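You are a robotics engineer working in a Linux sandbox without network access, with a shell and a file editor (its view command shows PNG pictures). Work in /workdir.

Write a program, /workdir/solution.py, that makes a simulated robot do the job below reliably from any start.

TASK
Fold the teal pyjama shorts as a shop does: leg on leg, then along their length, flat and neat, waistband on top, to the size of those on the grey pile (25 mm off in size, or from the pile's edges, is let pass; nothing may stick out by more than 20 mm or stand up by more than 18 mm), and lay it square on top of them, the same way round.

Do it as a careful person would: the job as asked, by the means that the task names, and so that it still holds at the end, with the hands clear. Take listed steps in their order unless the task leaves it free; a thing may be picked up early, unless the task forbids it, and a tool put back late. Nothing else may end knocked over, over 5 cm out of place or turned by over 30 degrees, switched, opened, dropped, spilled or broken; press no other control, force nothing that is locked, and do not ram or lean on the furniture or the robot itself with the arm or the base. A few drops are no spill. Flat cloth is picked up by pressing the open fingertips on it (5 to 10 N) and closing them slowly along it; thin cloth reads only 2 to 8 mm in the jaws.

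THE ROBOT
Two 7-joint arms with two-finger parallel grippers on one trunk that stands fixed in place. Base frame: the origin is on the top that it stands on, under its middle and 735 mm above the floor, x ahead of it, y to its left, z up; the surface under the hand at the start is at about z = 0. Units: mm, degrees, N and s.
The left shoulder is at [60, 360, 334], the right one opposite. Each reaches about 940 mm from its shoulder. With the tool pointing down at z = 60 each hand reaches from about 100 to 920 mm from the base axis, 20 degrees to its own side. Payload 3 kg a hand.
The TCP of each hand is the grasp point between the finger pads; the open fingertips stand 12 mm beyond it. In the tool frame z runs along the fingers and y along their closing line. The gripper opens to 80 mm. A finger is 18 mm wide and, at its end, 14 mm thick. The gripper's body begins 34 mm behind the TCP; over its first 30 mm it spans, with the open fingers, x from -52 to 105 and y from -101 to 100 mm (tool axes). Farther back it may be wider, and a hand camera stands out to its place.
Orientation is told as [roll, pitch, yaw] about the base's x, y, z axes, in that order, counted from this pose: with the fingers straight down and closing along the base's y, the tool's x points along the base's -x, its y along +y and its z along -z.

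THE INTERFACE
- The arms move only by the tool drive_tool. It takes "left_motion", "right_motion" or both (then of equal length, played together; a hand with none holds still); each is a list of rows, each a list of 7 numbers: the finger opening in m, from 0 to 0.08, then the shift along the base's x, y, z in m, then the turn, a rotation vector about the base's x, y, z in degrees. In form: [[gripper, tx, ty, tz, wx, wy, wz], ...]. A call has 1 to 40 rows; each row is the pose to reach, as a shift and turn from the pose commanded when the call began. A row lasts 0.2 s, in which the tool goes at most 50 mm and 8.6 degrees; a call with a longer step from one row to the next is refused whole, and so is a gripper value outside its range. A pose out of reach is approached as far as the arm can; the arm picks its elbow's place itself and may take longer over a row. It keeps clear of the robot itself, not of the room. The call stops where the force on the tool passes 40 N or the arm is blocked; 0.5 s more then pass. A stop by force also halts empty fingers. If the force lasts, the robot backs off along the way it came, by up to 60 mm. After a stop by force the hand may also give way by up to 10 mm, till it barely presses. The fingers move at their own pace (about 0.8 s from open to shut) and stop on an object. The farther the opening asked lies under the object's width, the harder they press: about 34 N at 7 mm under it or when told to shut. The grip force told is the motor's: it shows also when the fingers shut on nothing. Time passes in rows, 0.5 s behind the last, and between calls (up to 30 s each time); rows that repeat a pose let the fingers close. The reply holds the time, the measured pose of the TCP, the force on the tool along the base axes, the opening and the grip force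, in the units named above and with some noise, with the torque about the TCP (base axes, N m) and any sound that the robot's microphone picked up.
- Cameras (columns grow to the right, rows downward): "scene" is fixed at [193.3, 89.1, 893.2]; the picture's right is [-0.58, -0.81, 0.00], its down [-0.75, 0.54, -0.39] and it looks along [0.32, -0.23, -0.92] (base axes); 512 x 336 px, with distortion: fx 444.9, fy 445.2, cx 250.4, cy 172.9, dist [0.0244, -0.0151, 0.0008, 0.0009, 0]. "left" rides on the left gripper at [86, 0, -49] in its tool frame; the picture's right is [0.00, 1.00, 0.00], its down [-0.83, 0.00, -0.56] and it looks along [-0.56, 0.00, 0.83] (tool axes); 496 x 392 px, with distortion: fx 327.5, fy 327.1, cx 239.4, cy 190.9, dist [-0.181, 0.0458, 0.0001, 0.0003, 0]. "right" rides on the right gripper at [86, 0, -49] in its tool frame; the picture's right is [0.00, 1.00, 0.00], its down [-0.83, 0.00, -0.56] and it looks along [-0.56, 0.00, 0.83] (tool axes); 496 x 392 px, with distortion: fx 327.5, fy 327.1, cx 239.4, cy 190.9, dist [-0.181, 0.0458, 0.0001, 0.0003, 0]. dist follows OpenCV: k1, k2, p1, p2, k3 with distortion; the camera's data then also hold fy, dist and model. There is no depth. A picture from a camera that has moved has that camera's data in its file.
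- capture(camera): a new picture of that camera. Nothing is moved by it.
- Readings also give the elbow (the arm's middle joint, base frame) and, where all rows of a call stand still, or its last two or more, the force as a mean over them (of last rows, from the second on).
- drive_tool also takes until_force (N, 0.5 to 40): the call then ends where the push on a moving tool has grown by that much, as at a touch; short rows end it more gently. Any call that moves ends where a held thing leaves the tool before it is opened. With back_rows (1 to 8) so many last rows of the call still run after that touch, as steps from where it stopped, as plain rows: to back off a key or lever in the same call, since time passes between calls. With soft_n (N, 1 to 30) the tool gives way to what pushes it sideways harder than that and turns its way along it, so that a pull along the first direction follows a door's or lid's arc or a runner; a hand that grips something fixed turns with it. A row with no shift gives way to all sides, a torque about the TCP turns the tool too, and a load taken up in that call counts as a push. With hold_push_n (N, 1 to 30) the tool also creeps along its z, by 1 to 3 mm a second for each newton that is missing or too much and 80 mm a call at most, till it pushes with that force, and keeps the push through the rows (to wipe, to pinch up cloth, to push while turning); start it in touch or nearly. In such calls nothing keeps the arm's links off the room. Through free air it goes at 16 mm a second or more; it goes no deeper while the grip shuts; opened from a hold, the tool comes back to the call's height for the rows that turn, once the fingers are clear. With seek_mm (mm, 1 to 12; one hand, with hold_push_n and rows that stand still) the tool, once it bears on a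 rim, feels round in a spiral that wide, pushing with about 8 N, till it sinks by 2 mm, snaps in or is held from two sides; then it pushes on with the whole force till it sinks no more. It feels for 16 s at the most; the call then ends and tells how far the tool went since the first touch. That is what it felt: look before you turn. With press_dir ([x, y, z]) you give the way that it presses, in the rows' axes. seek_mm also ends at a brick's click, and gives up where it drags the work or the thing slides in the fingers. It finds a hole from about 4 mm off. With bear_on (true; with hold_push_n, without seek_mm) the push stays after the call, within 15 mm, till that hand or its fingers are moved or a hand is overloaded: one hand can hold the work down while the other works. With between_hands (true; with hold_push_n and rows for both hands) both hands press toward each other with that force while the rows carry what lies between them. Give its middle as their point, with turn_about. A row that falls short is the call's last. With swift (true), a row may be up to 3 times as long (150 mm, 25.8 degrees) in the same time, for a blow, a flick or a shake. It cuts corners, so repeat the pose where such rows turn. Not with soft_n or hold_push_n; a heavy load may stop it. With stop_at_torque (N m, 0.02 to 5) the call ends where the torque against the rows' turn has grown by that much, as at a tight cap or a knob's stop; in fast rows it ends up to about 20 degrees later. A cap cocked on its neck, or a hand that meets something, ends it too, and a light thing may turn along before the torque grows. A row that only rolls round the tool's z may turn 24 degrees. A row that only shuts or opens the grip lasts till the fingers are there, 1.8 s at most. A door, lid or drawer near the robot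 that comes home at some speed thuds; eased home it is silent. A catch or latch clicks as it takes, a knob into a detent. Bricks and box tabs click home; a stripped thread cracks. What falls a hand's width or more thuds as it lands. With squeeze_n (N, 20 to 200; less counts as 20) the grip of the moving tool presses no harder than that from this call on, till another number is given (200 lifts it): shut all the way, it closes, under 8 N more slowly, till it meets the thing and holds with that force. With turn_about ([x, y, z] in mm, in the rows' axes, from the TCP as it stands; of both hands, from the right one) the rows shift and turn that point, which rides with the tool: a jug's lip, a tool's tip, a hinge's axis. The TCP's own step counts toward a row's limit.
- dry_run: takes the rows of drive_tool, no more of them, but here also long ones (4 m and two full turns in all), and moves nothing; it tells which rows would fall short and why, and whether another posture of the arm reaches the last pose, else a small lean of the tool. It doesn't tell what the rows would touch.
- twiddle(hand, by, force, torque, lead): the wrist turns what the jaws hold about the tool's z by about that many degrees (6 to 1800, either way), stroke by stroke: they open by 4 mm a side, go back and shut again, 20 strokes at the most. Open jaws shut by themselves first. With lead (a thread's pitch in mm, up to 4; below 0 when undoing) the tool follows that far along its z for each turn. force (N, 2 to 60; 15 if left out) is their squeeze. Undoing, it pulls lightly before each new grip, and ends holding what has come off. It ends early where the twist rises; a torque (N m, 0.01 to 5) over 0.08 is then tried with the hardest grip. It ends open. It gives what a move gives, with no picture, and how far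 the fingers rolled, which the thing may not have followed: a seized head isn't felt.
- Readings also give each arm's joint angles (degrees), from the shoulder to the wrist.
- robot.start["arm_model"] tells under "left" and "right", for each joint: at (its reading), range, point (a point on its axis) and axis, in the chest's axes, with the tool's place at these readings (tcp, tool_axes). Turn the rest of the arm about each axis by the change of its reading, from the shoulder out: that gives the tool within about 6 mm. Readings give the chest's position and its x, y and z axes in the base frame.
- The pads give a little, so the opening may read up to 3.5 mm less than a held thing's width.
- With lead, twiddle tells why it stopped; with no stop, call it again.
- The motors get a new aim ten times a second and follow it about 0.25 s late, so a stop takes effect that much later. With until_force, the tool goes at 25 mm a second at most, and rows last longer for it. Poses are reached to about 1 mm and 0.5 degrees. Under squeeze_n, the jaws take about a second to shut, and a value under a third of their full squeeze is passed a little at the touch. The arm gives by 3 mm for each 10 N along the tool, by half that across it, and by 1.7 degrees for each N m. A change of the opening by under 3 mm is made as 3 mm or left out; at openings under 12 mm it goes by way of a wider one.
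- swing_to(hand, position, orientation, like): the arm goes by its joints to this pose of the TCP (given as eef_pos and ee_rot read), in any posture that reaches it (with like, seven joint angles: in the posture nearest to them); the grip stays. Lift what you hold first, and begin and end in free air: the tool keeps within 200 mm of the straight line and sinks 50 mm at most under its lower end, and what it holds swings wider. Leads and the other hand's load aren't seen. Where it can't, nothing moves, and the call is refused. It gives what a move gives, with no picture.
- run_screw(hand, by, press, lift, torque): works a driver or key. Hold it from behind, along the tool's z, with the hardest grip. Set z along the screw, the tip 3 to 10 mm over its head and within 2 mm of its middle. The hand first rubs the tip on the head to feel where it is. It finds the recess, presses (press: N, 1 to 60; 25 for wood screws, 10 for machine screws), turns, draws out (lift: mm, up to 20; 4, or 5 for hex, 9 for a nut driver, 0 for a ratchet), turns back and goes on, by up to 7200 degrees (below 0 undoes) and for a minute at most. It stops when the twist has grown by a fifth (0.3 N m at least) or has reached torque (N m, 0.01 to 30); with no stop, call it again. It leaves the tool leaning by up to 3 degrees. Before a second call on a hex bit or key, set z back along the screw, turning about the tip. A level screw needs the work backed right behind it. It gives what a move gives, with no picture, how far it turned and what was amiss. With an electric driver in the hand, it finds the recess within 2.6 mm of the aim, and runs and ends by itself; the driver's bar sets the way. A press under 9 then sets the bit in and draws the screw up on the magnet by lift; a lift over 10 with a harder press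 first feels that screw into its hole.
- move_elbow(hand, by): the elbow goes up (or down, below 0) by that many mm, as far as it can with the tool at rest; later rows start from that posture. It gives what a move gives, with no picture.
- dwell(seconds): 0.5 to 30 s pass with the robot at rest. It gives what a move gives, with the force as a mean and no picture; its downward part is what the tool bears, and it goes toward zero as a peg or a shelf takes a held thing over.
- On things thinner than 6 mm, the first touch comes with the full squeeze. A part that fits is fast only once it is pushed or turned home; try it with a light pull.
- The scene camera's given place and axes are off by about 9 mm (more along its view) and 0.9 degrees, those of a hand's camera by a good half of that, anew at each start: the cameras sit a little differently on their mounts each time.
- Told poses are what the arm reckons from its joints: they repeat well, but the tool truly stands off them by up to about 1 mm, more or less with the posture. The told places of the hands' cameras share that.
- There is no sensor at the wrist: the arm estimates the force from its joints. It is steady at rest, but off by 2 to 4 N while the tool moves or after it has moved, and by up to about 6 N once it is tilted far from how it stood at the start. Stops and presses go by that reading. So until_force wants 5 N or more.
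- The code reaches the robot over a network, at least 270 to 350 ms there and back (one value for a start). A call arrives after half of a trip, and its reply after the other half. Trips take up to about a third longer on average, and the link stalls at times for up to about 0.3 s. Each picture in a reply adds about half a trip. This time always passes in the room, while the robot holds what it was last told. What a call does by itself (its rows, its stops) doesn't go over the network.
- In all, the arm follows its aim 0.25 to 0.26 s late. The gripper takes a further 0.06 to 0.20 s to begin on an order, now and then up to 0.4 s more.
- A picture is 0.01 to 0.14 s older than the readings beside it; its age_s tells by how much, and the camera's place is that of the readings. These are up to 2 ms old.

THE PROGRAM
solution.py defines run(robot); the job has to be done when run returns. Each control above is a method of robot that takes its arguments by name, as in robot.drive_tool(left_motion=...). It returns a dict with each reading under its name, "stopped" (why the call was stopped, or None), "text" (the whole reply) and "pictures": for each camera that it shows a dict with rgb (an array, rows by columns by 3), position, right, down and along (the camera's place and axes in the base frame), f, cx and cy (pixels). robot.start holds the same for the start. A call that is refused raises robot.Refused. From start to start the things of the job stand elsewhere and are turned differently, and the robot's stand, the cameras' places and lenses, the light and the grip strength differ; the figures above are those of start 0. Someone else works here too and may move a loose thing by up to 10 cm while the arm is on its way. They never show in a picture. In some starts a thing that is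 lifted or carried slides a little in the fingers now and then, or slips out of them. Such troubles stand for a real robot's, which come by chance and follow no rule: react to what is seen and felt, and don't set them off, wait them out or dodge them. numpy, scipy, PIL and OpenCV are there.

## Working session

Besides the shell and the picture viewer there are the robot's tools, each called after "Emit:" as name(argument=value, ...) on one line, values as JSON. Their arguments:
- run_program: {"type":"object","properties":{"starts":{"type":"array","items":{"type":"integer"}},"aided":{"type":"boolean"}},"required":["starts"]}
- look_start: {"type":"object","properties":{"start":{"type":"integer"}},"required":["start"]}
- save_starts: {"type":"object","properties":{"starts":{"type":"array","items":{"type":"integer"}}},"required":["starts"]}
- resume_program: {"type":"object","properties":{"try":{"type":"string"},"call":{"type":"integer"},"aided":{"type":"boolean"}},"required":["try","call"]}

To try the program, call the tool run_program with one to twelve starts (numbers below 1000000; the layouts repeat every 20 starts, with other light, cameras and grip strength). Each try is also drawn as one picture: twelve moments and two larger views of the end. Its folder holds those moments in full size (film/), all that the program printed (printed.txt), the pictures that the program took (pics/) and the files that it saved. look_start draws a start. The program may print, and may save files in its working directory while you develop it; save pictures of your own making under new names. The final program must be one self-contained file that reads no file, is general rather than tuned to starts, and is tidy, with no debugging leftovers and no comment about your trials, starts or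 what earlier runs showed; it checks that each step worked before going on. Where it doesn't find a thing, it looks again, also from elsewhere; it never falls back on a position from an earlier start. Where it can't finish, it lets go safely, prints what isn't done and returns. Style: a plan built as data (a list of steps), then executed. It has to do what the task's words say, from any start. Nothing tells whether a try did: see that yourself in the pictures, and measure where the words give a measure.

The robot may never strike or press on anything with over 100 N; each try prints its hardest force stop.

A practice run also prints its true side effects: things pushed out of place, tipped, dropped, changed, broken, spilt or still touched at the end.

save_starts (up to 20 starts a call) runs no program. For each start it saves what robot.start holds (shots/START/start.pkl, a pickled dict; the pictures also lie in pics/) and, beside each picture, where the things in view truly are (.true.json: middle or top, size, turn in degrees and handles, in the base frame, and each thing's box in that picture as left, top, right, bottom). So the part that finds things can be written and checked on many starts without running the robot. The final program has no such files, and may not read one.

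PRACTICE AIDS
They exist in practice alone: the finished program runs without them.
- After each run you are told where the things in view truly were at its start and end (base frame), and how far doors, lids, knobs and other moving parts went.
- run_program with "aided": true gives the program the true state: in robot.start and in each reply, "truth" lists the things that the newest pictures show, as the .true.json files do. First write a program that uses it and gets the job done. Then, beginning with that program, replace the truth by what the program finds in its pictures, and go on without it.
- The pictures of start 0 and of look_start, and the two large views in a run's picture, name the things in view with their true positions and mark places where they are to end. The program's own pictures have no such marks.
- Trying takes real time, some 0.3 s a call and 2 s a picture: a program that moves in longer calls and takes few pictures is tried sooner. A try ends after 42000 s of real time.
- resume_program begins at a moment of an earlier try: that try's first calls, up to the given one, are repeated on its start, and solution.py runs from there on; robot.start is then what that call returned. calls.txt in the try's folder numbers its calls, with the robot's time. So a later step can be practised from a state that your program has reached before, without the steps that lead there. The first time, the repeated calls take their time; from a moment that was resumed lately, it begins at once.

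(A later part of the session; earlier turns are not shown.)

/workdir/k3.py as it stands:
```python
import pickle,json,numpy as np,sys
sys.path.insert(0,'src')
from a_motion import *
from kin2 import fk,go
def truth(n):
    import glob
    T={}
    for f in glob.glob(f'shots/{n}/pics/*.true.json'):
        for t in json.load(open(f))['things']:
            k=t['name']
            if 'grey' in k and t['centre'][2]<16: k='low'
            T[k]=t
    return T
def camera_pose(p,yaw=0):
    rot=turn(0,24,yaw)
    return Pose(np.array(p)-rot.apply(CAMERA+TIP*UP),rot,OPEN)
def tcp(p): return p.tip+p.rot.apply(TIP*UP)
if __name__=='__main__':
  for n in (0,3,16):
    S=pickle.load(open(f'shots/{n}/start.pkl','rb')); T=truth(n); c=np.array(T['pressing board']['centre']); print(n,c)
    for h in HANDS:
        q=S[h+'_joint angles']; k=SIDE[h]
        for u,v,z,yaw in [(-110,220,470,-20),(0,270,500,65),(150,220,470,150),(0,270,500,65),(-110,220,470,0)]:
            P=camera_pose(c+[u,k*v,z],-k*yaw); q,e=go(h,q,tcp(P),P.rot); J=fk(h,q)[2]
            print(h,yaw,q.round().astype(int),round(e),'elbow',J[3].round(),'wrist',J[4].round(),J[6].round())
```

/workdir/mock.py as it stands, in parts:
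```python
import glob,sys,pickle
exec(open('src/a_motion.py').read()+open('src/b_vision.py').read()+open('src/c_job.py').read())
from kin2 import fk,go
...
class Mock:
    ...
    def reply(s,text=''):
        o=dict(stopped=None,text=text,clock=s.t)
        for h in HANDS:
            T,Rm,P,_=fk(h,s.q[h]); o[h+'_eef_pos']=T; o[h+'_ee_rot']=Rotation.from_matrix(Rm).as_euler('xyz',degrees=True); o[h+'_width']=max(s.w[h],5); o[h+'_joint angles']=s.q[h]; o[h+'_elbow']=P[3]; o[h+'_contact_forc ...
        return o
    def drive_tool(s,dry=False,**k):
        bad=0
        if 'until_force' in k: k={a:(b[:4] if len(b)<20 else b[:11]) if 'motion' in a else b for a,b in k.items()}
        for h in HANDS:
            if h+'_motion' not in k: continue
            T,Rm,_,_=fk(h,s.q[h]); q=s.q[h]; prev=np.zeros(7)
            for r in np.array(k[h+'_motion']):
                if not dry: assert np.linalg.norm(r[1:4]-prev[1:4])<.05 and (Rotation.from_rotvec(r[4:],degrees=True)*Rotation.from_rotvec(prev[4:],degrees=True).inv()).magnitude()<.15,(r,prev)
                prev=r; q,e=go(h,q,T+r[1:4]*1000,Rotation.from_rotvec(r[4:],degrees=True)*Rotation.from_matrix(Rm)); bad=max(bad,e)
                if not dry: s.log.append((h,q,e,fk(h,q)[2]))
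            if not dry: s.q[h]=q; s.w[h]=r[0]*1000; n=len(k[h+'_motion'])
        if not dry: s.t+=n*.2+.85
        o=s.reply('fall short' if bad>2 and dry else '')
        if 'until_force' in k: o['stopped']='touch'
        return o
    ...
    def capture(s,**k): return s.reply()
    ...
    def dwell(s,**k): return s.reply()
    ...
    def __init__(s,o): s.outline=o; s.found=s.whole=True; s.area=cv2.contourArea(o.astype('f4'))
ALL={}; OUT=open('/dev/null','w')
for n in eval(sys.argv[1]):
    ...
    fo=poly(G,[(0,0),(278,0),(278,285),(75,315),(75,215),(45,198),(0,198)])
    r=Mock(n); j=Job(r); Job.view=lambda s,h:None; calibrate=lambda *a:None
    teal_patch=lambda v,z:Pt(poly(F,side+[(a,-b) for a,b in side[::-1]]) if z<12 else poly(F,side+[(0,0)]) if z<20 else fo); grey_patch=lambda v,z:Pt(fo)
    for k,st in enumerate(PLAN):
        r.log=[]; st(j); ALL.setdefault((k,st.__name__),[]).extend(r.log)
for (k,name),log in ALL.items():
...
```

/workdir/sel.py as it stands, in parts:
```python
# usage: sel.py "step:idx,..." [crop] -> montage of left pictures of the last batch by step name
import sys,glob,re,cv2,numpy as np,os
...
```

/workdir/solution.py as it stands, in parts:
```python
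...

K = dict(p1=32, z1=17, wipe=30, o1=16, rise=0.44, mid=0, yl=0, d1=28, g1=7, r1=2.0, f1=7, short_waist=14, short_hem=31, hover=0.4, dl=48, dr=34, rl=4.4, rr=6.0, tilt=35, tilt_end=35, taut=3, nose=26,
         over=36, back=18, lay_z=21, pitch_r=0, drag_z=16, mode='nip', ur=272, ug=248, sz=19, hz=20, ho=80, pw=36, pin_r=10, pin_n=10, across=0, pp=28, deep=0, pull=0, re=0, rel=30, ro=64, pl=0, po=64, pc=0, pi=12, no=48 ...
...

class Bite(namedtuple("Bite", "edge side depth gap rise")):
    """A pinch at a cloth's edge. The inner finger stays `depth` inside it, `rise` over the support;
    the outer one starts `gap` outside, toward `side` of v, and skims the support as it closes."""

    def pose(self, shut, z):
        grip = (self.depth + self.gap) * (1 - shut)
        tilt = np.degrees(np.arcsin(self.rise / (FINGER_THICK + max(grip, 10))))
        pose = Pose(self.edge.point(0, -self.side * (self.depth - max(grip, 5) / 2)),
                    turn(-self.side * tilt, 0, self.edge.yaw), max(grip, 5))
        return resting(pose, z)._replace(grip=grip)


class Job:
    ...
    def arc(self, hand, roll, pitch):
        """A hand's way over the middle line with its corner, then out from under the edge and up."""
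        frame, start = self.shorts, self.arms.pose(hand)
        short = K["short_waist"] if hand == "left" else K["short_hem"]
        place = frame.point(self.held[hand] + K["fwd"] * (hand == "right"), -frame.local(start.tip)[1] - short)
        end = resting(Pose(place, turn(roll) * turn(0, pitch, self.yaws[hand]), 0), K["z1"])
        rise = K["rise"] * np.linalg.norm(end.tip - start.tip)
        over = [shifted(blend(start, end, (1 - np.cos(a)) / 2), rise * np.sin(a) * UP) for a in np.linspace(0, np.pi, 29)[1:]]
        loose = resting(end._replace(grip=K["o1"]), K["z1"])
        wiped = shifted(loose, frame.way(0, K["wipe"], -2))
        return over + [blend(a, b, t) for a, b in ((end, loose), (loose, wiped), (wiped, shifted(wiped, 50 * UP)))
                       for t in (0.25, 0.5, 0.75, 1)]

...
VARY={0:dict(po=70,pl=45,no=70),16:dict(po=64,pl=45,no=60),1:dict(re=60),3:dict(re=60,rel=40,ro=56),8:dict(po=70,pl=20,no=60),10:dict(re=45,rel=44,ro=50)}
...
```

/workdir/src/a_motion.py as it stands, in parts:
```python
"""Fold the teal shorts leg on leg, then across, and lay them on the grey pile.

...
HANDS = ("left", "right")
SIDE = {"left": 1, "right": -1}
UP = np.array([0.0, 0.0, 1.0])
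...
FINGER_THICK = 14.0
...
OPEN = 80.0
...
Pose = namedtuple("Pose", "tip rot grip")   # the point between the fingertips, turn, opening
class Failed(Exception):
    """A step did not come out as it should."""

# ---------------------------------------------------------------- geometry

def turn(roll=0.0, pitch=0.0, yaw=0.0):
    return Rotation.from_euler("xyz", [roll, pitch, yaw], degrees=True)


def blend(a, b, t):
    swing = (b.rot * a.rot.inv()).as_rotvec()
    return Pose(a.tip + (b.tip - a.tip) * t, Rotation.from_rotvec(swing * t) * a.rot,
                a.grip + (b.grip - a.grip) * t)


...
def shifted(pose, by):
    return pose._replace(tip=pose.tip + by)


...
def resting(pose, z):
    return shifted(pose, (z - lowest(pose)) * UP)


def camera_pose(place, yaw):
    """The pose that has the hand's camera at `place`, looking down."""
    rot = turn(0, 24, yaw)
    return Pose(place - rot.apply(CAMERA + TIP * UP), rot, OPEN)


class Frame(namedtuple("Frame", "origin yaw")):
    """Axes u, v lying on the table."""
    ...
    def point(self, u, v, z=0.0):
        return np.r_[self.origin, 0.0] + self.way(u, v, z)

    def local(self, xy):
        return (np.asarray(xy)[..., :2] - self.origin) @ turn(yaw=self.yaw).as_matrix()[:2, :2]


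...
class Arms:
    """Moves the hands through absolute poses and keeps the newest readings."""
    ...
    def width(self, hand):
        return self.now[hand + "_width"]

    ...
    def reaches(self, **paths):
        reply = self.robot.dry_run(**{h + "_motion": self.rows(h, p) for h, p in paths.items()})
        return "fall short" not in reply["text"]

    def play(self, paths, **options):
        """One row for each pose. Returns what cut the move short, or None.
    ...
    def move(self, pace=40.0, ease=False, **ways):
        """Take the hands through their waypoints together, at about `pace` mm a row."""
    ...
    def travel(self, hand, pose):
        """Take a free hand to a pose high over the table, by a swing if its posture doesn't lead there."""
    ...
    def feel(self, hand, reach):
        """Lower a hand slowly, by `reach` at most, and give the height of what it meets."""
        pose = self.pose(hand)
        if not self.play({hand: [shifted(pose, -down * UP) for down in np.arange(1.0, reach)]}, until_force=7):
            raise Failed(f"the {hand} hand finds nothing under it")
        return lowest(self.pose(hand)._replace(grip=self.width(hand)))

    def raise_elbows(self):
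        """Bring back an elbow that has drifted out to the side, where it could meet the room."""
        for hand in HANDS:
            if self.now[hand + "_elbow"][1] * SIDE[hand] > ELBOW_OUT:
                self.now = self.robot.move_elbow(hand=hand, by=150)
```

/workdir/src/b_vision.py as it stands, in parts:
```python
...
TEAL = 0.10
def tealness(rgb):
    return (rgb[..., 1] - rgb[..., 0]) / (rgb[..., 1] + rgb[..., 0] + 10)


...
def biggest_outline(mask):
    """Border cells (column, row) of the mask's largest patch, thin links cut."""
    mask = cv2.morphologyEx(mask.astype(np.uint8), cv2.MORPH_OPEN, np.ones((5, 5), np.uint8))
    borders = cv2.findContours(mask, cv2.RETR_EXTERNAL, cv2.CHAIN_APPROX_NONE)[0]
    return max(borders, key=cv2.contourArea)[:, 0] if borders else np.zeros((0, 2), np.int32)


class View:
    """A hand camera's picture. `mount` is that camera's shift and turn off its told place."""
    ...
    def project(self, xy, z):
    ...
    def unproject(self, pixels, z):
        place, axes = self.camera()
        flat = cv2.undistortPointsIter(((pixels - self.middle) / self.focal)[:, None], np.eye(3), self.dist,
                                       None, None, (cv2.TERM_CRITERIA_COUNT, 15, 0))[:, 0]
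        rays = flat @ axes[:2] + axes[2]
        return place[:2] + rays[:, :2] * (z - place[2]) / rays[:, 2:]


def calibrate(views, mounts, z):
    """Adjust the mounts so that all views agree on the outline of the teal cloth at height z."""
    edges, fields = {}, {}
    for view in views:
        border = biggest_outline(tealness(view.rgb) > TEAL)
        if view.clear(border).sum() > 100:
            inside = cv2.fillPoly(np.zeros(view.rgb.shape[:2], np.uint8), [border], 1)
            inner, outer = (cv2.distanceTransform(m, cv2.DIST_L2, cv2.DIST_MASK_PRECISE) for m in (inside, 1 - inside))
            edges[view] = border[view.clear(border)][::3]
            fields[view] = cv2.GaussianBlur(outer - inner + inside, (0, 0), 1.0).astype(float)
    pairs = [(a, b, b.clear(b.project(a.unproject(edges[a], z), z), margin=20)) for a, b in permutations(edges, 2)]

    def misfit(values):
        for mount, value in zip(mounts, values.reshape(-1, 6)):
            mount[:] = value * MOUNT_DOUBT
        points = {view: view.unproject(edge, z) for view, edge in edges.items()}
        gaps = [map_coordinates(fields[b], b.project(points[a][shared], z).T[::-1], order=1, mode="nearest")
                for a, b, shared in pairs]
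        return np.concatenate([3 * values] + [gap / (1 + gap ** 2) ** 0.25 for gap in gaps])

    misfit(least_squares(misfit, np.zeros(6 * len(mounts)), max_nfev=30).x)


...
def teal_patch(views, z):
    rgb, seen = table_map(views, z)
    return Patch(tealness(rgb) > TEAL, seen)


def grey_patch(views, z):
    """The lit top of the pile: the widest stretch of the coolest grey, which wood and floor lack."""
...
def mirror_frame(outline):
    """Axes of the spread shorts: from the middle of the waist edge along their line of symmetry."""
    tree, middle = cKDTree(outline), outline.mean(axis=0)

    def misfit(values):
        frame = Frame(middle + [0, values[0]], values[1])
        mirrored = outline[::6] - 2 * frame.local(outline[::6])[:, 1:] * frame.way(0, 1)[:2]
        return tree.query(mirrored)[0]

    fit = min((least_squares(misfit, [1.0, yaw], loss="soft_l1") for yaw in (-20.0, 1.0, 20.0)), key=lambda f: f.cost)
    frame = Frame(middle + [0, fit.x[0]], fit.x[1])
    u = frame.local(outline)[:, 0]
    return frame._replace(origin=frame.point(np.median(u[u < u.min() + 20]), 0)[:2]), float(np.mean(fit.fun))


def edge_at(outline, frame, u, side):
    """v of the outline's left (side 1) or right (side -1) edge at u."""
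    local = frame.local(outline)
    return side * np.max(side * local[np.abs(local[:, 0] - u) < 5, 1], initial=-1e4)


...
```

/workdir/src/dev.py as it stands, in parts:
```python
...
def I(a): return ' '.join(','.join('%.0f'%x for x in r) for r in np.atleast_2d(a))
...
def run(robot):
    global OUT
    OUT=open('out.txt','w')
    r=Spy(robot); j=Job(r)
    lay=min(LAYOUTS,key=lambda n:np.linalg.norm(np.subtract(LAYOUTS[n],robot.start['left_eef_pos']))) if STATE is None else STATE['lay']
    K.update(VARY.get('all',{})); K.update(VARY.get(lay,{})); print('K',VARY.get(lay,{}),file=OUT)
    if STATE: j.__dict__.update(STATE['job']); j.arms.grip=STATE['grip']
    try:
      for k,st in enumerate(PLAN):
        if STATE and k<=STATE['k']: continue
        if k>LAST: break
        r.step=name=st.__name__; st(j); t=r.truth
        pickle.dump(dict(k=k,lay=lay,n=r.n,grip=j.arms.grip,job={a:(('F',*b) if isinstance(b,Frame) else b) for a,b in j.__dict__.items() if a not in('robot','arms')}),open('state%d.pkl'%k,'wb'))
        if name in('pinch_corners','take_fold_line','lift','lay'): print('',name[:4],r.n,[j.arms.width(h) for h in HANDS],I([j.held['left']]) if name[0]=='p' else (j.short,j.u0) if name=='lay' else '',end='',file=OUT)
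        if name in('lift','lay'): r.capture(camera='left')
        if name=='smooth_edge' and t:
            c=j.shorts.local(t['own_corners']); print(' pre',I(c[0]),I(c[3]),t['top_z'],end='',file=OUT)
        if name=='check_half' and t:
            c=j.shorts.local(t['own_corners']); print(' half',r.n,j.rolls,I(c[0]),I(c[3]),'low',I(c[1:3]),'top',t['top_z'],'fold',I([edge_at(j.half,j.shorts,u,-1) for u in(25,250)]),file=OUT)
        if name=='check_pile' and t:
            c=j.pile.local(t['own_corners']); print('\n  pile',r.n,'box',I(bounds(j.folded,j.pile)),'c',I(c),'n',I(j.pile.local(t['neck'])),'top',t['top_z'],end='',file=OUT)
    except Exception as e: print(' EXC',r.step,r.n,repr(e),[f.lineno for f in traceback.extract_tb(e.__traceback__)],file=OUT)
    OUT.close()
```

```bash
cd /workdir && cp src/c_job.py src/c_job_old.py && python3 - <<'E'
p='src/b_vision.py'; s=open(p).read()
i=s.index("def edge_at(")
s=s[:i]+'''def follow(frame, known, outline):
    """The frame in which `outline` lies as the points `known` lay in `frame`."""
    tree, middle = cKDTree(known), known.mean(axis=0)

    def placed(values):
        turned = Frame(outline.mean(axis=0) + values[:2], frame.yaw + values[2])
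        return turned.at(*-middle)

    return placed(least_squares(lambda values: tree.query(placed(values).local(outline[::6]))[0],
                                np.ones(3), loss="soft_l1").x)


def edge_at(points, station, side, axis=1):
    """How far an outline reaches to the low (-1) or high (1) side of an axis, at a station on the other axis."""
    off = np.abs(points[:, 1 - axis] - station)
    return side * np.max(side * points[off < off.min() + 3, axis])


def folded_frame(outline):
    """Axes of folded shorts: from the corner where the waist edge meets the long fold."""
    frame = Frame(np.zeros(2), (cv2.minAreaRect(outline.astype(np.float32))[2] + 45) % 90 - 45)
    local = frame.local(outline)
    stations = local[:, 1].min() + 20 + np.arange(0, np.ptp(local[:, 1]) / 2, 4)
    slope = theilslopes([edge_at(local, v, -1, axis=0) for v in stations], stations)[0]
    frame = frame._replace(yaw=frame.yaw - np.degrees(np.arctan(slope)))
    return frame.at(*frame.local(outline).min(axis=0))
'''
s=s.replace('''def calibrate(''','''    def teal_border(self):
        return biggest_outline(tealness(self.rgb) > TEAL)

    def teal_share(self, xy, z):
        """Which share of these points shows teal cloth."""
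        return float(np.mean(map_coordinates(tealness(self.rgb), self.project(xy, z).T[::-1], order=1) > TEAL))


def calibrate(''').replace("/ rays[:, 2:]\n\n\n    def teal_border","/ rays[:, 2:]\n\n    def teal_border").replace("border = biggest_outline(tealness(view.rgb) > TEAL)","border = view.teal_border()")
s=s.replace("return frame._replace(origin=frame.point(np.median(u[u < u.min() + 20]), 0)[:2]), float","return frame.at(np.median(u[u < u.min() + 20]), 0), float")
open(p,'w').write(s)
p='src/a_motion.py'; s=open(p).read()
s=s.replace("    def local(self, xy):",'''    def at(self, u, v, yaw=0.0):
        return Frame(self.point(u, v)[:2], self.yaw + yaw)

    def local(self, xy):''')
s=s.replace('''

# ---------------------------------------------------------------- geometry''','''

class Moved(Failed):
    """The shorts are not where they were last seen."""


# ---------------------------------------------------------------- geometry''')
open(p,'w').write(s)
E
cat > src/c_job.py <<'E'


# ---------------------------------------------------------------- the job

K = dict(po=70, pl=30, no=60, ni=17, dur=6, dug=26, way=44, over=44, nose=36, back=26, lay_z=21, drag_z=16, pat=7.5,
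         short_waist=14, short_hem=31, bow=0.35, taut=3)
TRIES = 3
WORKPLACE = Frame(np.array([450.0, -70.0]), 0.0)    # where the search for the shorts begins
SURVEY = [(-110, 220, 470, -20), (0, 270, 500, 65), (150, 220, 470, 150)]   # u, v, z, yaw of either camera
PILE_SEARCH = [(490, 490), (400, 620), (620, 400), (450, 250)]
CLOTH_Z = 11.0          # rough height of the spread cloth, till the hand has felt it
PILE_Z = 30.0           # likewise for the pile
LEG_THICK = 2.8         # one leg, as a fingertip feels it
HELD = 1.2              # the jaws read more than this with cloth in them
HOVER = 70.0
BRUSH = 13.0            # fingertips this high turn a standing edge over and don't drag flat cloth
LEAN = 35.0
OFF_LIMIT = 25.0
OUT_LIMIT = 20.0


class Bite(namedtuple("Bite", "edge side depth gap rise")):
    """A pinch at a cloth's edge. The inner finger stays `depth` inside it, `rise` over the support;
    the outer one starts `gap` outside, toward `side` of v, and skims the support as it closes."""

    def pose(self, shut, z):
        grip = (self.depth + self.gap) * (1 - shut)
        tilt = np.degrees(np.arcsin(self.rise / (FINGER_THICK + max(grip, 10))))
        pose = Pose(self.edge.point(0, -self.side * (self.depth - max(grip, 5) / 2)),
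                    turn(-self.side * tilt, 0, self.edge.yaw), max(grip, 5))
        return resting(pose, z)._replace(grip=grip)


class Job:
    def __init__(self, robot):
        self.robot = robot
        self.arms = Arms(robot)
        self.mounts = {h: np.zeros(6) for h in HANDS}
        self.board_z, self.pile_z = CLOTH_Z - LEG_THICK, PILE_Z
        self.shorts = self.pile = None      # their frames
        self.spread = self.seen = None      # outlines in the shorts' frame: at first, and as last seen
        self.folded = None                  # outline of the shorts in the pile's frame
        self.length = self.size = None      # of the spread shorts, of the pile
        self.fold_line = None               # u of the second fold
        self.corners = {}                   # the pinches for the first fold
        self.span = None                    # between the hands on the fold line
        self.rest = None                    # what the left hand has to draw alone
        self.just_seen = False

    # ------------------------------------------------------------ looking

    def view(self, hand):
        return View(self.robot.capture(camera=hand)["pictures"][hand], self.mounts[hand])

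    def look(self, **poses):
        self.arms.move(**poses)
        return [self.view(h) for h in poses]

    def look_down(self, hand, place, yaw):
        self.arms.travel(hand, camera_pose(place, yaw))
        return [self.view(hand)]

    def see_whole(self, what, finder, views, z):
        """The patch that `finder` picks out, with more views from over it for as long as it is cut off."""
        patch = finder(views, z)
        for step, yaw in (((-15, -60), 0), ((60, 60), -90), ((-80, 0), -45)):
            if patch.whole:
                break
            middle = patch.outline.mean(axis=0) if patch.found else views[0].told_place[:2]
            views = views + self.look_down("left", np.r_[middle + step, 540], yaw)
            patch = finder(views, z)
        if not patch.whole:
            raise Failed(f"{what} can't be seen whole")
        return patch.outline

    def see_shorts(self):
        frame = self.shorts
        views = self.look_down("right", frame.point(self.length / 2, -260, 480), 65)
        views += self.look_down("left", frame.point(self.length / 2, 170, 560), -90)
        return self.see_whole("the shorts", teal_patch, views, self.board_z + 7)

    def hover(self, **poses):
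        """Stop over the poses, and make sure from there that the shorts still lie as they were seen."""
        known = cKDTree(self.seen)
        for view in self.look(**{h: resting(p, self.board_z + HOVER) for h, p in poses.items()}):
            border = view.teal_border()
            border = border[view.clear(border)]
            gaps = known.query(self.shorts.local(view.unproject(border, self.board_z + 7)))[0] if len(border) else [99]
            print(" hv%.0f" % np.percentile(gaps, 80), end="", file=OUT)
            if np.percentile(gaps, 80) > 12 and not self.just_seen:
                raise Moved("the shorts keep being moved")
        self.just_seen = False

    def find_again(self):
        self.rise(200)
        self.shorts = follow(self.shorts, self.seen, self.see_shorts())
        self.just_seen = True

    # ------------------------------------------------------------ handling

    def rise(self, z):
        poses = {h: self.arms.pose(h) for h in HANDS}
        self.arms.play({h: [shifted(p, max(0, z - p.tip[2]) * UP)] for h, p in poses.items()})

    def check_grip(self, *hands):
        for hand in hands:
            if self.arms.width(hand) < HELD:
                raise Failed(f"the cloth has slipped out of the {hand} hand")

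    def scoop(self, **bites):
        """Pinch edges from the hover, a little deeper after each miss."""
        arms = self.arms
        for _ in range(TRIES):
            arms.move(pace=25, **{h: b._replace(rise=b.rise + 2).pose(0, self.board_z + 3) for h, b in bites.items()})
            floors = {h: arms.feel(h, 12) for h in bites}
            shuts = np.linspace(0, 1, int(min(b.depth + b.gap for b in bites.values()) / 3.4) + 1)
            paths = {h: [b.pose(shut, floors[h] + 0.4) for shut in shuts] for h, b in bites.items()}
            if arms.play(paths):
                arms.move(pace=4, **{h: p[-1] for h, p in paths.items()})
            bites = {h: b._replace(depth=b.depth + 4) for h, b in bites.items() if arms.width(h) < HELD}
            if not bites:
                return
            print(" RETRY", *bites, end="", file=OUT)
            arms.move(**{h: [shifted(arms.pose(h), 5 * UP)._replace(grip=25), b.pose(0, self.board_z + 40)]
                         for h, b in bites.items()})
        raise Failed("the fingers don't get hold of the edge")

    def ridge_pose(self, inset, grip):
        """Fingers before and behind the fold line, `inset` inside the left leg's side seam."""
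        place = self.shorts.point(self.fold_line, edge_at(self.spread, self.fold_line, 1) - inset)
        return Pose(place, turn(yaw=self.shorts.yaw - 90), grip)

    def nip(self, pose):
        """Press the left fingertips on the cloth and gather it between them."""
        arms = self.arms
        arms.move(pace=25, left=resting(pose, self.board_z + 9))
        felt = arms.feel("left", 20)
        pose = arms.pose("left")
        grips = np.r_[[pose.grip] * 3, np.arange(pose.grip, 0, -3.5), 0]
        if arms.play({"left": [pose._replace(grip=g) for g in grips]}, hold_push_n=8, press_dir=[0, 0, -1]):
            arms.move(pace=4, left=shifted(pose, -2 * UP)._replace(grip=0))
        return felt

    def bar(self, frame, u, v, z, lean, laid=0.0):
        """Poses of both hands with the fold line stretched between them; `laid` runs to 1 as it comes down."""
        return {"right": Pose(frame.point(u, v, z), turn(lean, 0, frame.yaw), 0),
                "left": Pose(frame.point(u + 10 * laid, v + self.span, z - 10 * (1 - laid)),
                             turn(0, 30 * laid, frame.yaw) * turn(yaw=-90), 0)}

    def can_carry(self, bars):
        return self.arms.reaches(**{h: [b[h] for b in bars] for h in HANDS})

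    def carry(self, bars, pace):
        self.arms.move(pace=pace, ease=True, **{h: [b[h] for b in bars] for h in HANDS})
        self.check_grip(*HANDS)

    def pat(self, spots, yaw):
        arms, pile, low = self.arms, self.pile, K["pat"]
        for spot in spots:
            path = [Pose(pile.point(*spot, self.pile_z + z), turn(yaw=pile.yaw + yaw), 36)
                    for z in (50, 50, low + 10, low + 2, low, low, 50)]
            if arms.reaches(left=path):
                if arms.play({"left": path}):
                    arms.play({"left": path[-1:]})
            else:
                print(" skip", round(spot[0]), end="", file=OUT)

    # ------------------------------------------------------------ the steps

    def find_shorts(self):
        views, middle = [], WORKPLACE
        for _ in range(TRIES):
            for u, v, z, yaw in SURVEY:
                views += self.look(**{h: camera_pose(middle.point(u, SIDE[h] * v, z), -SIDE[h] * yaw) for h in HANDS})
            calibrate(views, list(self.mounts.values()), CLOTH_Z)
            patch = teal_patch(views, CLOTH_Z)
            if patch.whole:
                break
            middle = middle.at(*(np.clip(middle.local(patch.outline.mean(axis=0)), -50, 50) if patch.found else (0, 100)))
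        else:
            raise Failed("the teal shorts can't be seen whole")
        self.shorts, misfit = mirror_frame(patch.outline)
        print(" sym%.1f" % misfit, end="", file=OUT)
        if misfit > 12:
            raise Failed("the teal shorts don't lie spread out")
        self.spread = self.seen = self.shorts.local(patch.outline)
        self.length = self.spread[:, 0].max()

    def find_pile(self):
        places = PILE_SEARCH if self.pile is None else [self.pile.point(*self.size / 2)[:2]] + PILE_SEARCH
        views = []
        for place in places:
            views += self.look_down("left", np.r_[place, 560], -90)
            if grey_patch(views, self.pile_z).found:
                break
        outline = self.see_whole("the grey pile", grey_patch, views, self.pile_z - 2)
        self.pile = folded_frame(outline)
        self.size = self.pile.local(outline).max(axis=0)
        print(" size", I(self.size), end="", file=OUT)
        if abs(self.size[1] - self.spread[:, 1].max()) > 40 or not 0.45 < self.size[0] / self.length < 0.7:
            raise Failed("what looks like the pile is not of the size of folded shorts")

    def feel_pile(self):
        above = Pose(self.pile.point(*self.size / 2, self.pile_z + 120), turn(yaw=self.pile.yaw - 90), 30)
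        self.arms.move(left=[above, resting(above, self.pile_z + 14)])
        self.pile_z = self.arms.feel("left", 38)
        self.arms.move(left=above)

    def raise_ridge(self):
        """A pinch from above takes only the upper leg, unless the lower one stands up under it."""
        arms, frame = self.arms, self.shorts
        self.fold_line = self.size[0] + 2 - K["dur"]
        pose = self.ridge_pose(12, K["po"])
        arms.travel("right", Pose(frame.point(self.length - 80, -280, 330), turn(yaw=60), OPEN))
        self.hover(left=pose)
        for _ in range(TRIES):
            self.board_z = self.nip(pose) - LEG_THICK
            low = arms.pose("left")
            arms.move(pace=12, left=[shifted(low, K["pl"] * UP), shifted(low, 11 * UP)])
            held = arms.width("left") > HELD
            print(" w", arms.width("left"), end="", file=OUT)
            arms.move(pace=8, left=shifted(low, 15 * UP)._replace(grip=24))
            arms.move(pace=25, left=shifted(low, 85 * UP)._replace(grip=24))
            if held:
                return
            arms.move(left=resting(pose, self.board_z + HOVER))
        raise Failed("the fingers don't gather the cloth")

    def pinch_corners(self):
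        arms, frame = self.arms, self.shorts

        def bite(u, yaw, rise):
            return Bite(frame.at(u, edge_at(self.spread, u, -1), yaw), 1 if yaw else -1, 28, 7, rise)

        def in_reach(choice):
            return arms.reaches(left=[shifted(choice.pose(0, self.board_z + z), frame.way(-8, 0)) for z in (110, 0)])

        arms.move(left=Pose(frame.point(140, -60, 260), turn(yaw=frame.yaw - 90), OPEN))
        waist = next(filter(in_reach, (bite(u, yaw, 3.6) for u in range(25, 100, 10) for yaw in (0, -180))), None)
        if waist is None:
            raise Failed("the left hand doesn't reach the waistband's right end")
        self.corners = {"left": waist, "right": bite(self.length - 45, 0, 2.0)}
        arms.move(left=arms.pose("left")._replace(rot=waist.pose(0, 0).rot))
        self.hover(**{h: b.pose(0, 0) for h, b in self.corners.items()})
        self.scoop(**self.corners)

    def arc(self, hand, roll, pitch, short, ahead):
        """A hand's way over the middle line with its corner, then out from under the edge and up."""
        frame, start, edge = self.shorts, self.arms.pose(hand), self.corners[hand].edge
        place = frame.point(frame.local(edge.origin)[0] + ahead, -frame.local(start.tip)[1] - short)
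        end = resting(Pose(place, turn(roll) * turn(0, pitch, edge.yaw), 0), self.board_z + 10)
        rise = 0.44 * np.linalg.norm(end.tip - start.tip)
        over = [shifted(blend(start, end, (1 - np.cos(a)) / 2), rise * np.sin(a) * UP)
                for a in np.linspace(0, np.pi, 29)[1:]]
        loose = resting(end._replace(grip=16), self.board_z + 10)
        wiped = shifted(loose, frame.way(0, 30, -2))
        return over + [blend(a, b, t) for a, b in ((end, loose), (loose, wiped), (wiped, shifted(wiped, 50 * UP)))
                       for t in (0.25, 0.5, 0.75, 1)]

    def fold_legs(self):
        arms, frame = self.arms, self.shorts
        for roll, pitch in product((-30, -20, -10, 0), (-32, -20)):
            paths = {"left": self.arc("left", roll, 0, K["short_waist"], 0), "right": self.arc("right", 10, pitch, K["short_hem"], 10)}
            if arms.reaches(**paths):
                break
        print("", roll, pitch, end="", file=OUT)
        for first, last in ((0, 2), (2, 28), (28, 32), (32, 36), (36, 40)):
            arms.play({h: p[first:last] for h, p in paths.items()})
        arms.move(right=Pose(frame.point(self.length - 100, -150, 330), turn(), OPEN))
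        arms.play({"left": [shifted(arms.pose("left"), frame.way(30, -75, 75))]})

    def smooth_edge(self):
        arms, frame = self.arms, self.shorts
        rot = turn(yaw=frame.yaw - 90)
        arms.travel("left", resting(self.ridge_pose(80, OPEN), 180))
        for u in (self.fold_line, self.length - 45):
            stroke = ((-130, HOVER), (-120, BRUSH), (-100, BRUSH), (20, BRUSH), (30, HOVER))
            arms.move(pace=25, left=[Pose(frame.point(u, edge_at(self.spread, u, 1) + v, self.board_z + z), rot, OPEN)
                                     for v, z in stroke])
        arms.raise_elbows()

    def check_half(self):
        self.seen = self.shorts.local(self.see_shorts())

    def take_fold_line(self):
        arms, frame = self.arms, self.shorts
        u = self.size[0] + 2 - K["dug"]
        bite, pose = Bite(frame.at(u, edge_at(self.seen, u, -1)), -1, 34, 12, 6.0), self.ridge_pose(K["ni"], K["no"])
        self.hover(left=pose, right=bite.pose(0, 0))
        self.scoop(right=bite)
        under = np.array([pose.tip + frame.way(a, b) for a in (-10, 0, 10) for b in (0, 5, 10)])[:, :2]
        for _ in range(TRIES):
            self.nip(pose)
            (u, v), (_, far) = (frame.local(arms.pose(h).tip) for h in ("right", "left"))
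            self.span = far - v + K["taut"]
            arms.move(pace=15, **self.bar(frame, u, v, self.board_z + 63, 8))
            share = self.view("left").teal_share(under, self.board_z + 4)
            print(" under %.1f" % share, end="", file=OUT)
            if arms.width("left") > HELD and (share < 0.5 or arms.width("left") > 5.5):
                return
            arms.move(pace=15, left=[resting(pose._replace(grip=grip), self.board_z + 35) for grip in (0, pose.grip)])
        raise Failed("the left hand doesn't get both legs")

    def lift(self):
        frame, top = self.shorts, self.pile_z + self.fold_line + 18
        u, v = frame.local(self.arms.pose("right").tip)
        self.carry([self.bar(frame, u, v, top - 90, 10), self.bar(frame, u, v + 20, top, LEAN)], pace=25)
        self.arms.raise_elbows()

    def lay(self):
        """Trail the hanging halves onto the pile, as far as the right hand reaches."""
        pile, hang, top = self.pile, self.size[0] + 2 - K["nose"], self.pile_z + self.fold_line + 18
        v, way = K["over"], np.array([np.cos(np.radians(K["way"])), np.sin(np.radians(K["way"]))])
        short = next((s for s in range(0, 240, 8)
                      if self.can_carry([self.bar(pile.at(*(8 - s) * way), hang, v, self.pile_z + K["lay_z"], LEAN, 1)])), None)
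        if short is None:
            raise Failed("the pile is out of reach")
        self.rest, frame = pile.way(*short * way), pile.at(*-short * way)
        for u in range(-K["back"], 100, 10):
            if self.can_carry([self.bar(frame, a, v, z, LEAN) for a, z in ((120, top), (u - 6, top), (u - 6, top - 40))]):
                break
        print(" D", short, u, end="", file=OUT)
        self.carry([self.bar(frame, u + 70, v - 60, top, LEAN), self.bar(frame, u, v, top, LEAN)], pace=22)
        self.robot.dwell(seconds=1.0)
        bars = []
        for t in np.linspace(0, 1, 9):
            ahead, down = (t + K["bow"] * (f - t) for f in (np.sin(t * np.pi / 2), 1 - np.cos(t * np.pi / 2)))
            z = np.interp(down, [0, 1], [top - 40, self.pile_z + K["lay_z"]])
            bars.append(self.bar(frame, u + (hang - u) * ahead, v, z, LEAN, down))
        self.carry(bars, pace=22)

    def draw_home(self):
        arms, pile = self.arms, self.pile
        pose = arms.pose("right")._replace(grip=36)
        arms.move(pace=12, right=shifted(pose, pile.way(0, -12, 4)))
        arms.move(pace=18, right=shifted(pose, pile.way(0, -65, 42)))
        self.view("left")
        low = shifted(arms.pose("left"), (K["drag_z"] - K["lay_z"]) * UP)
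        arms.move(pace=10, left=[low, shifted(low, self.rest)])
        pose = arms.pose("left")._replace(grip=24)
        arms.move(pace=8, left=shifted(pose, 6 * UP))
        arms.move(pace=12, left=shifted(pose, pile.way(45, 0, 6)))
        arms.move(left=shifted(arms.pose("left"), 150 * UP), right=Pose(self.shorts.point(300, -100, 250), turn(), OPEN))

    def check_pile(self):
        views = self.look_down("left", self.pile.point(*self.size / 2, 560), 0)
        self.folded = self.pile.local(self.see_whole("the folded shorts", teal_patch, views, self.pile_z + 10))

    def pat_folds(self):
        folded = self.folded
        near, far = folded[:, 0].min(), folded[:, 0].max()
        across = np.linspace(edge_at(folded, far - 35, 1) - 30, edge_at(folded, far - 35, -1) + 30, 8)
        self.pat([(edge_at(folded, v, 1, axis=0) - 10, v) for v in across], 0)
        self.pat([(u, edge_at(folded, u, -1) + 10) for u in np.linspace(far - 40, edge_at(folded, across[-1], -1, axis=0) + 32, 7)], -90)

    def pat_seams(self):
        folded = self.folded
        near, far = folded[:, 0].min(), folded[:, 0].max()
        hem = edge_at(folded, folded[:, 1].max() - 25, -1, axis=0)
        waist = edge_at(folded, near + 30, 1) - edge_at(self.spread, 30, 1)
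        self.pat([(u, edge_at(folded, u, 1) - 14) for u in np.linspace(hem + 32, far - 45, 4)]
                 + [(u, edge_at(self.spread, u - near, 1) + waist - 14) for u in np.linspace(far - 60, near + 32, 4)], -90)


PLAN = [Job.find_shorts, Job.find_pile, Job.feel_pile, Job.raise_ridge, Job.pinch_corners, Job.fold_legs, Job.smooth_edge,
        Job.check_half, Job.find_pile, Job.take_fold_line, Job.lift, Job.lay, Job.draw_home, Job.check_pile,
        Job.pat_folds, Job.pat_seams, Job.check_pile]
E
python3 - <<'E'
p='/workdir/src/dev.py'; s=open(p).read()
i=s.index("        if name in('pinch_corners'");j=s.index("    except Exception as e")
s=s[:i]+'''        if name in('pinch_corners','take_fold_line','lay'): print('',name[:4],r.n,*[j.arms.width(h) for h in HANDS],end='',file=OUT)
        if name in('lift','lay','pat_folds'): r.capture(camera='left'); t=r.truth
        if not t: continue
        if name=='pat_folds': print(' top',t['top_z'],end='',file=OUT)
        if name in('lay','draw_home'): print(' n',I(j.pile.local(t['neck']+j.rest)),end='',file=OUT)
        if name=='check_half':
            c=j.shorts.local(t['own_corners']); print(' half',r.n,I(c),'fold',I([edge_at(j.seen,u,-1) for u in(25,250)]),file=OUT)
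        if name=='check_pile':
            c=j.pile.local(t['own_corners']); print('\\n  pile',r.n,'box',I([j.folded.min(0),j.folded.max(0)]),*(('c',I(c)) if k<14 else ('z',I(np.array(t['own_corners']+[t['neck']])[:,2]))),'n',I(j.pile.local(t['neck'])),'top',t['top_z'],end='',file=OUT)
'''+s[j:]
s=s.replace("r.step=name=st.__name__; st(j); t=r.truth","""r.step=name=st.__name__
        try: st(j)
        except Moved: print(' MOVED',name,end='',file=OUT); j.find_again(); st(j)
        t=r.truth""")
s=s.replace("print('K',VARY.get(lay,{}),file=OUT)","print(VARY.get(lay,''),end='',file=OUT)")
open(p,'w').write(s)
p='/workdir/mock.py'; s=open(p).read()
s=s.replace("Job.view=lambda s,h:None;","Job.view=lambda s,h:FV(j); I=str;")
s=s.replace("ALL={};","""class FV:
    def __init__(s,j): s.j=j
    def teal_border(s): return np.zeros((5,2))
    def clear(s,b): return np.ones(5,bool)
    def unproject(s,b,z): return np.array([s.j.shorts.point(*p)[:2] for p in s.j.seen[:5]])
    def teal_share(s,*a): return 0
ALL={};""")
s=s.replace("o[h+'_width']=max(s.w[h],5);","o[h+'_width']=max(s.w[h],5); o[h+'_elbow']=P[3];") if "_elbow" not in s else s
s=s.replace("b[:4] if len(b)<20 else b[:11]","b[:3] if len(b)<13 else b[:6] if len(b)<22 else b[:13]").replace("if z<12 else","if z==11 else").replace("OUT=open('/dev/null','w')","OUT=open('mock.txt','w')")
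s=s.replace("    for k,st in enumerate(PLAN):\n","    print('\\n',n,end='',file=OUT)\n    for k,st in enumerate(PLAN):\n")
open(p,'w').write(s)
E
cd /workdir; time python3 mock.py "range(20)" | cut -c1-110; grep -o -E '^ [0-9]+|D [0-9]+ -?[0-9]+|skip [0-9]+' mock.txt | tr '\n' ' '
```

```text
find_shorts     | l err 0 ey 363 lim j4 38 j6 55 | r err 0 ey 391 lim j4 24 j6 48
find_pile       | l err 0 ey 380 lim j4 46 j6 58
feel_pile       | l err 0 ey 397 lim j4 17 j6 10
raise_ridge     | l err 0 ey 389 lim j4 17 j6 8 | r err 0 ey 385 lim j4 40 j6 50
pinch_corners   | l err 0 ey 333 lim j4 19 j6 24 | r err 0 ey 367 lim j4 45 j6 23
fold_legs       | l err 85 ey 425 lim j4 0 j6 -9 | r err 0 ey 355 lim j2 19 j6 -2
smooth_edge     | l err 0 ey 459 lim j1 0 j6 8
check_half      | l err 0 ey 441 lim j1 18 j6 34 | r err 0 ey 387 lim j4 46 j6 66
find_pile       | l err 0 ey 565 lim j3 14 j6 76
take_fold_line  | l err 0 ey 589 lim j1 0 j6 13 | r err 0 ey 384 lim j4 27 j6 4
lift            | l err 0 ey 599 lim j1 11 j6 17 | r err 0 ey 387 lim j4 27 j6 17
lay             | l err 0 ey 678 lim j3 0 j6 51 | r err 0 ey 387 lim j2 21 j6 15
draw_home       | l err 6 ey 654 lim j3 0 j6 73 | r err 0 ey 356 lim j2 23 j6 15
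check_pile      | l err 0 ey 613 lim j3 10 j6 98
pat_folds       | l err 0 ey 663 lim j1 0 j6 5
pat_seams       | l err 0 ey 673 lim j3 0 j6 4
check_pile      | l err 0 ey 613 lim j4 3 j6 23
 0 D 72 -26  1 D 0 -26  2 D 88 -26  3 D 64 -26  4 D 56 -26  5 D 88 -26  6 D 64 -26  7 D 48 -26  8 D 24 -26  9 D 88 -26  10 D 96 -26  11 D 56 -26  12 D 80 -26  13 D 8 -26  14 D 96 -26  15 D 64 -26  16 D 0 -26  17 D 80 -26  18 D 32 -26  19 D 0 -26 skip 32 
real	0m37.106s
user	0m36.771s
sys	0m0.135s
```

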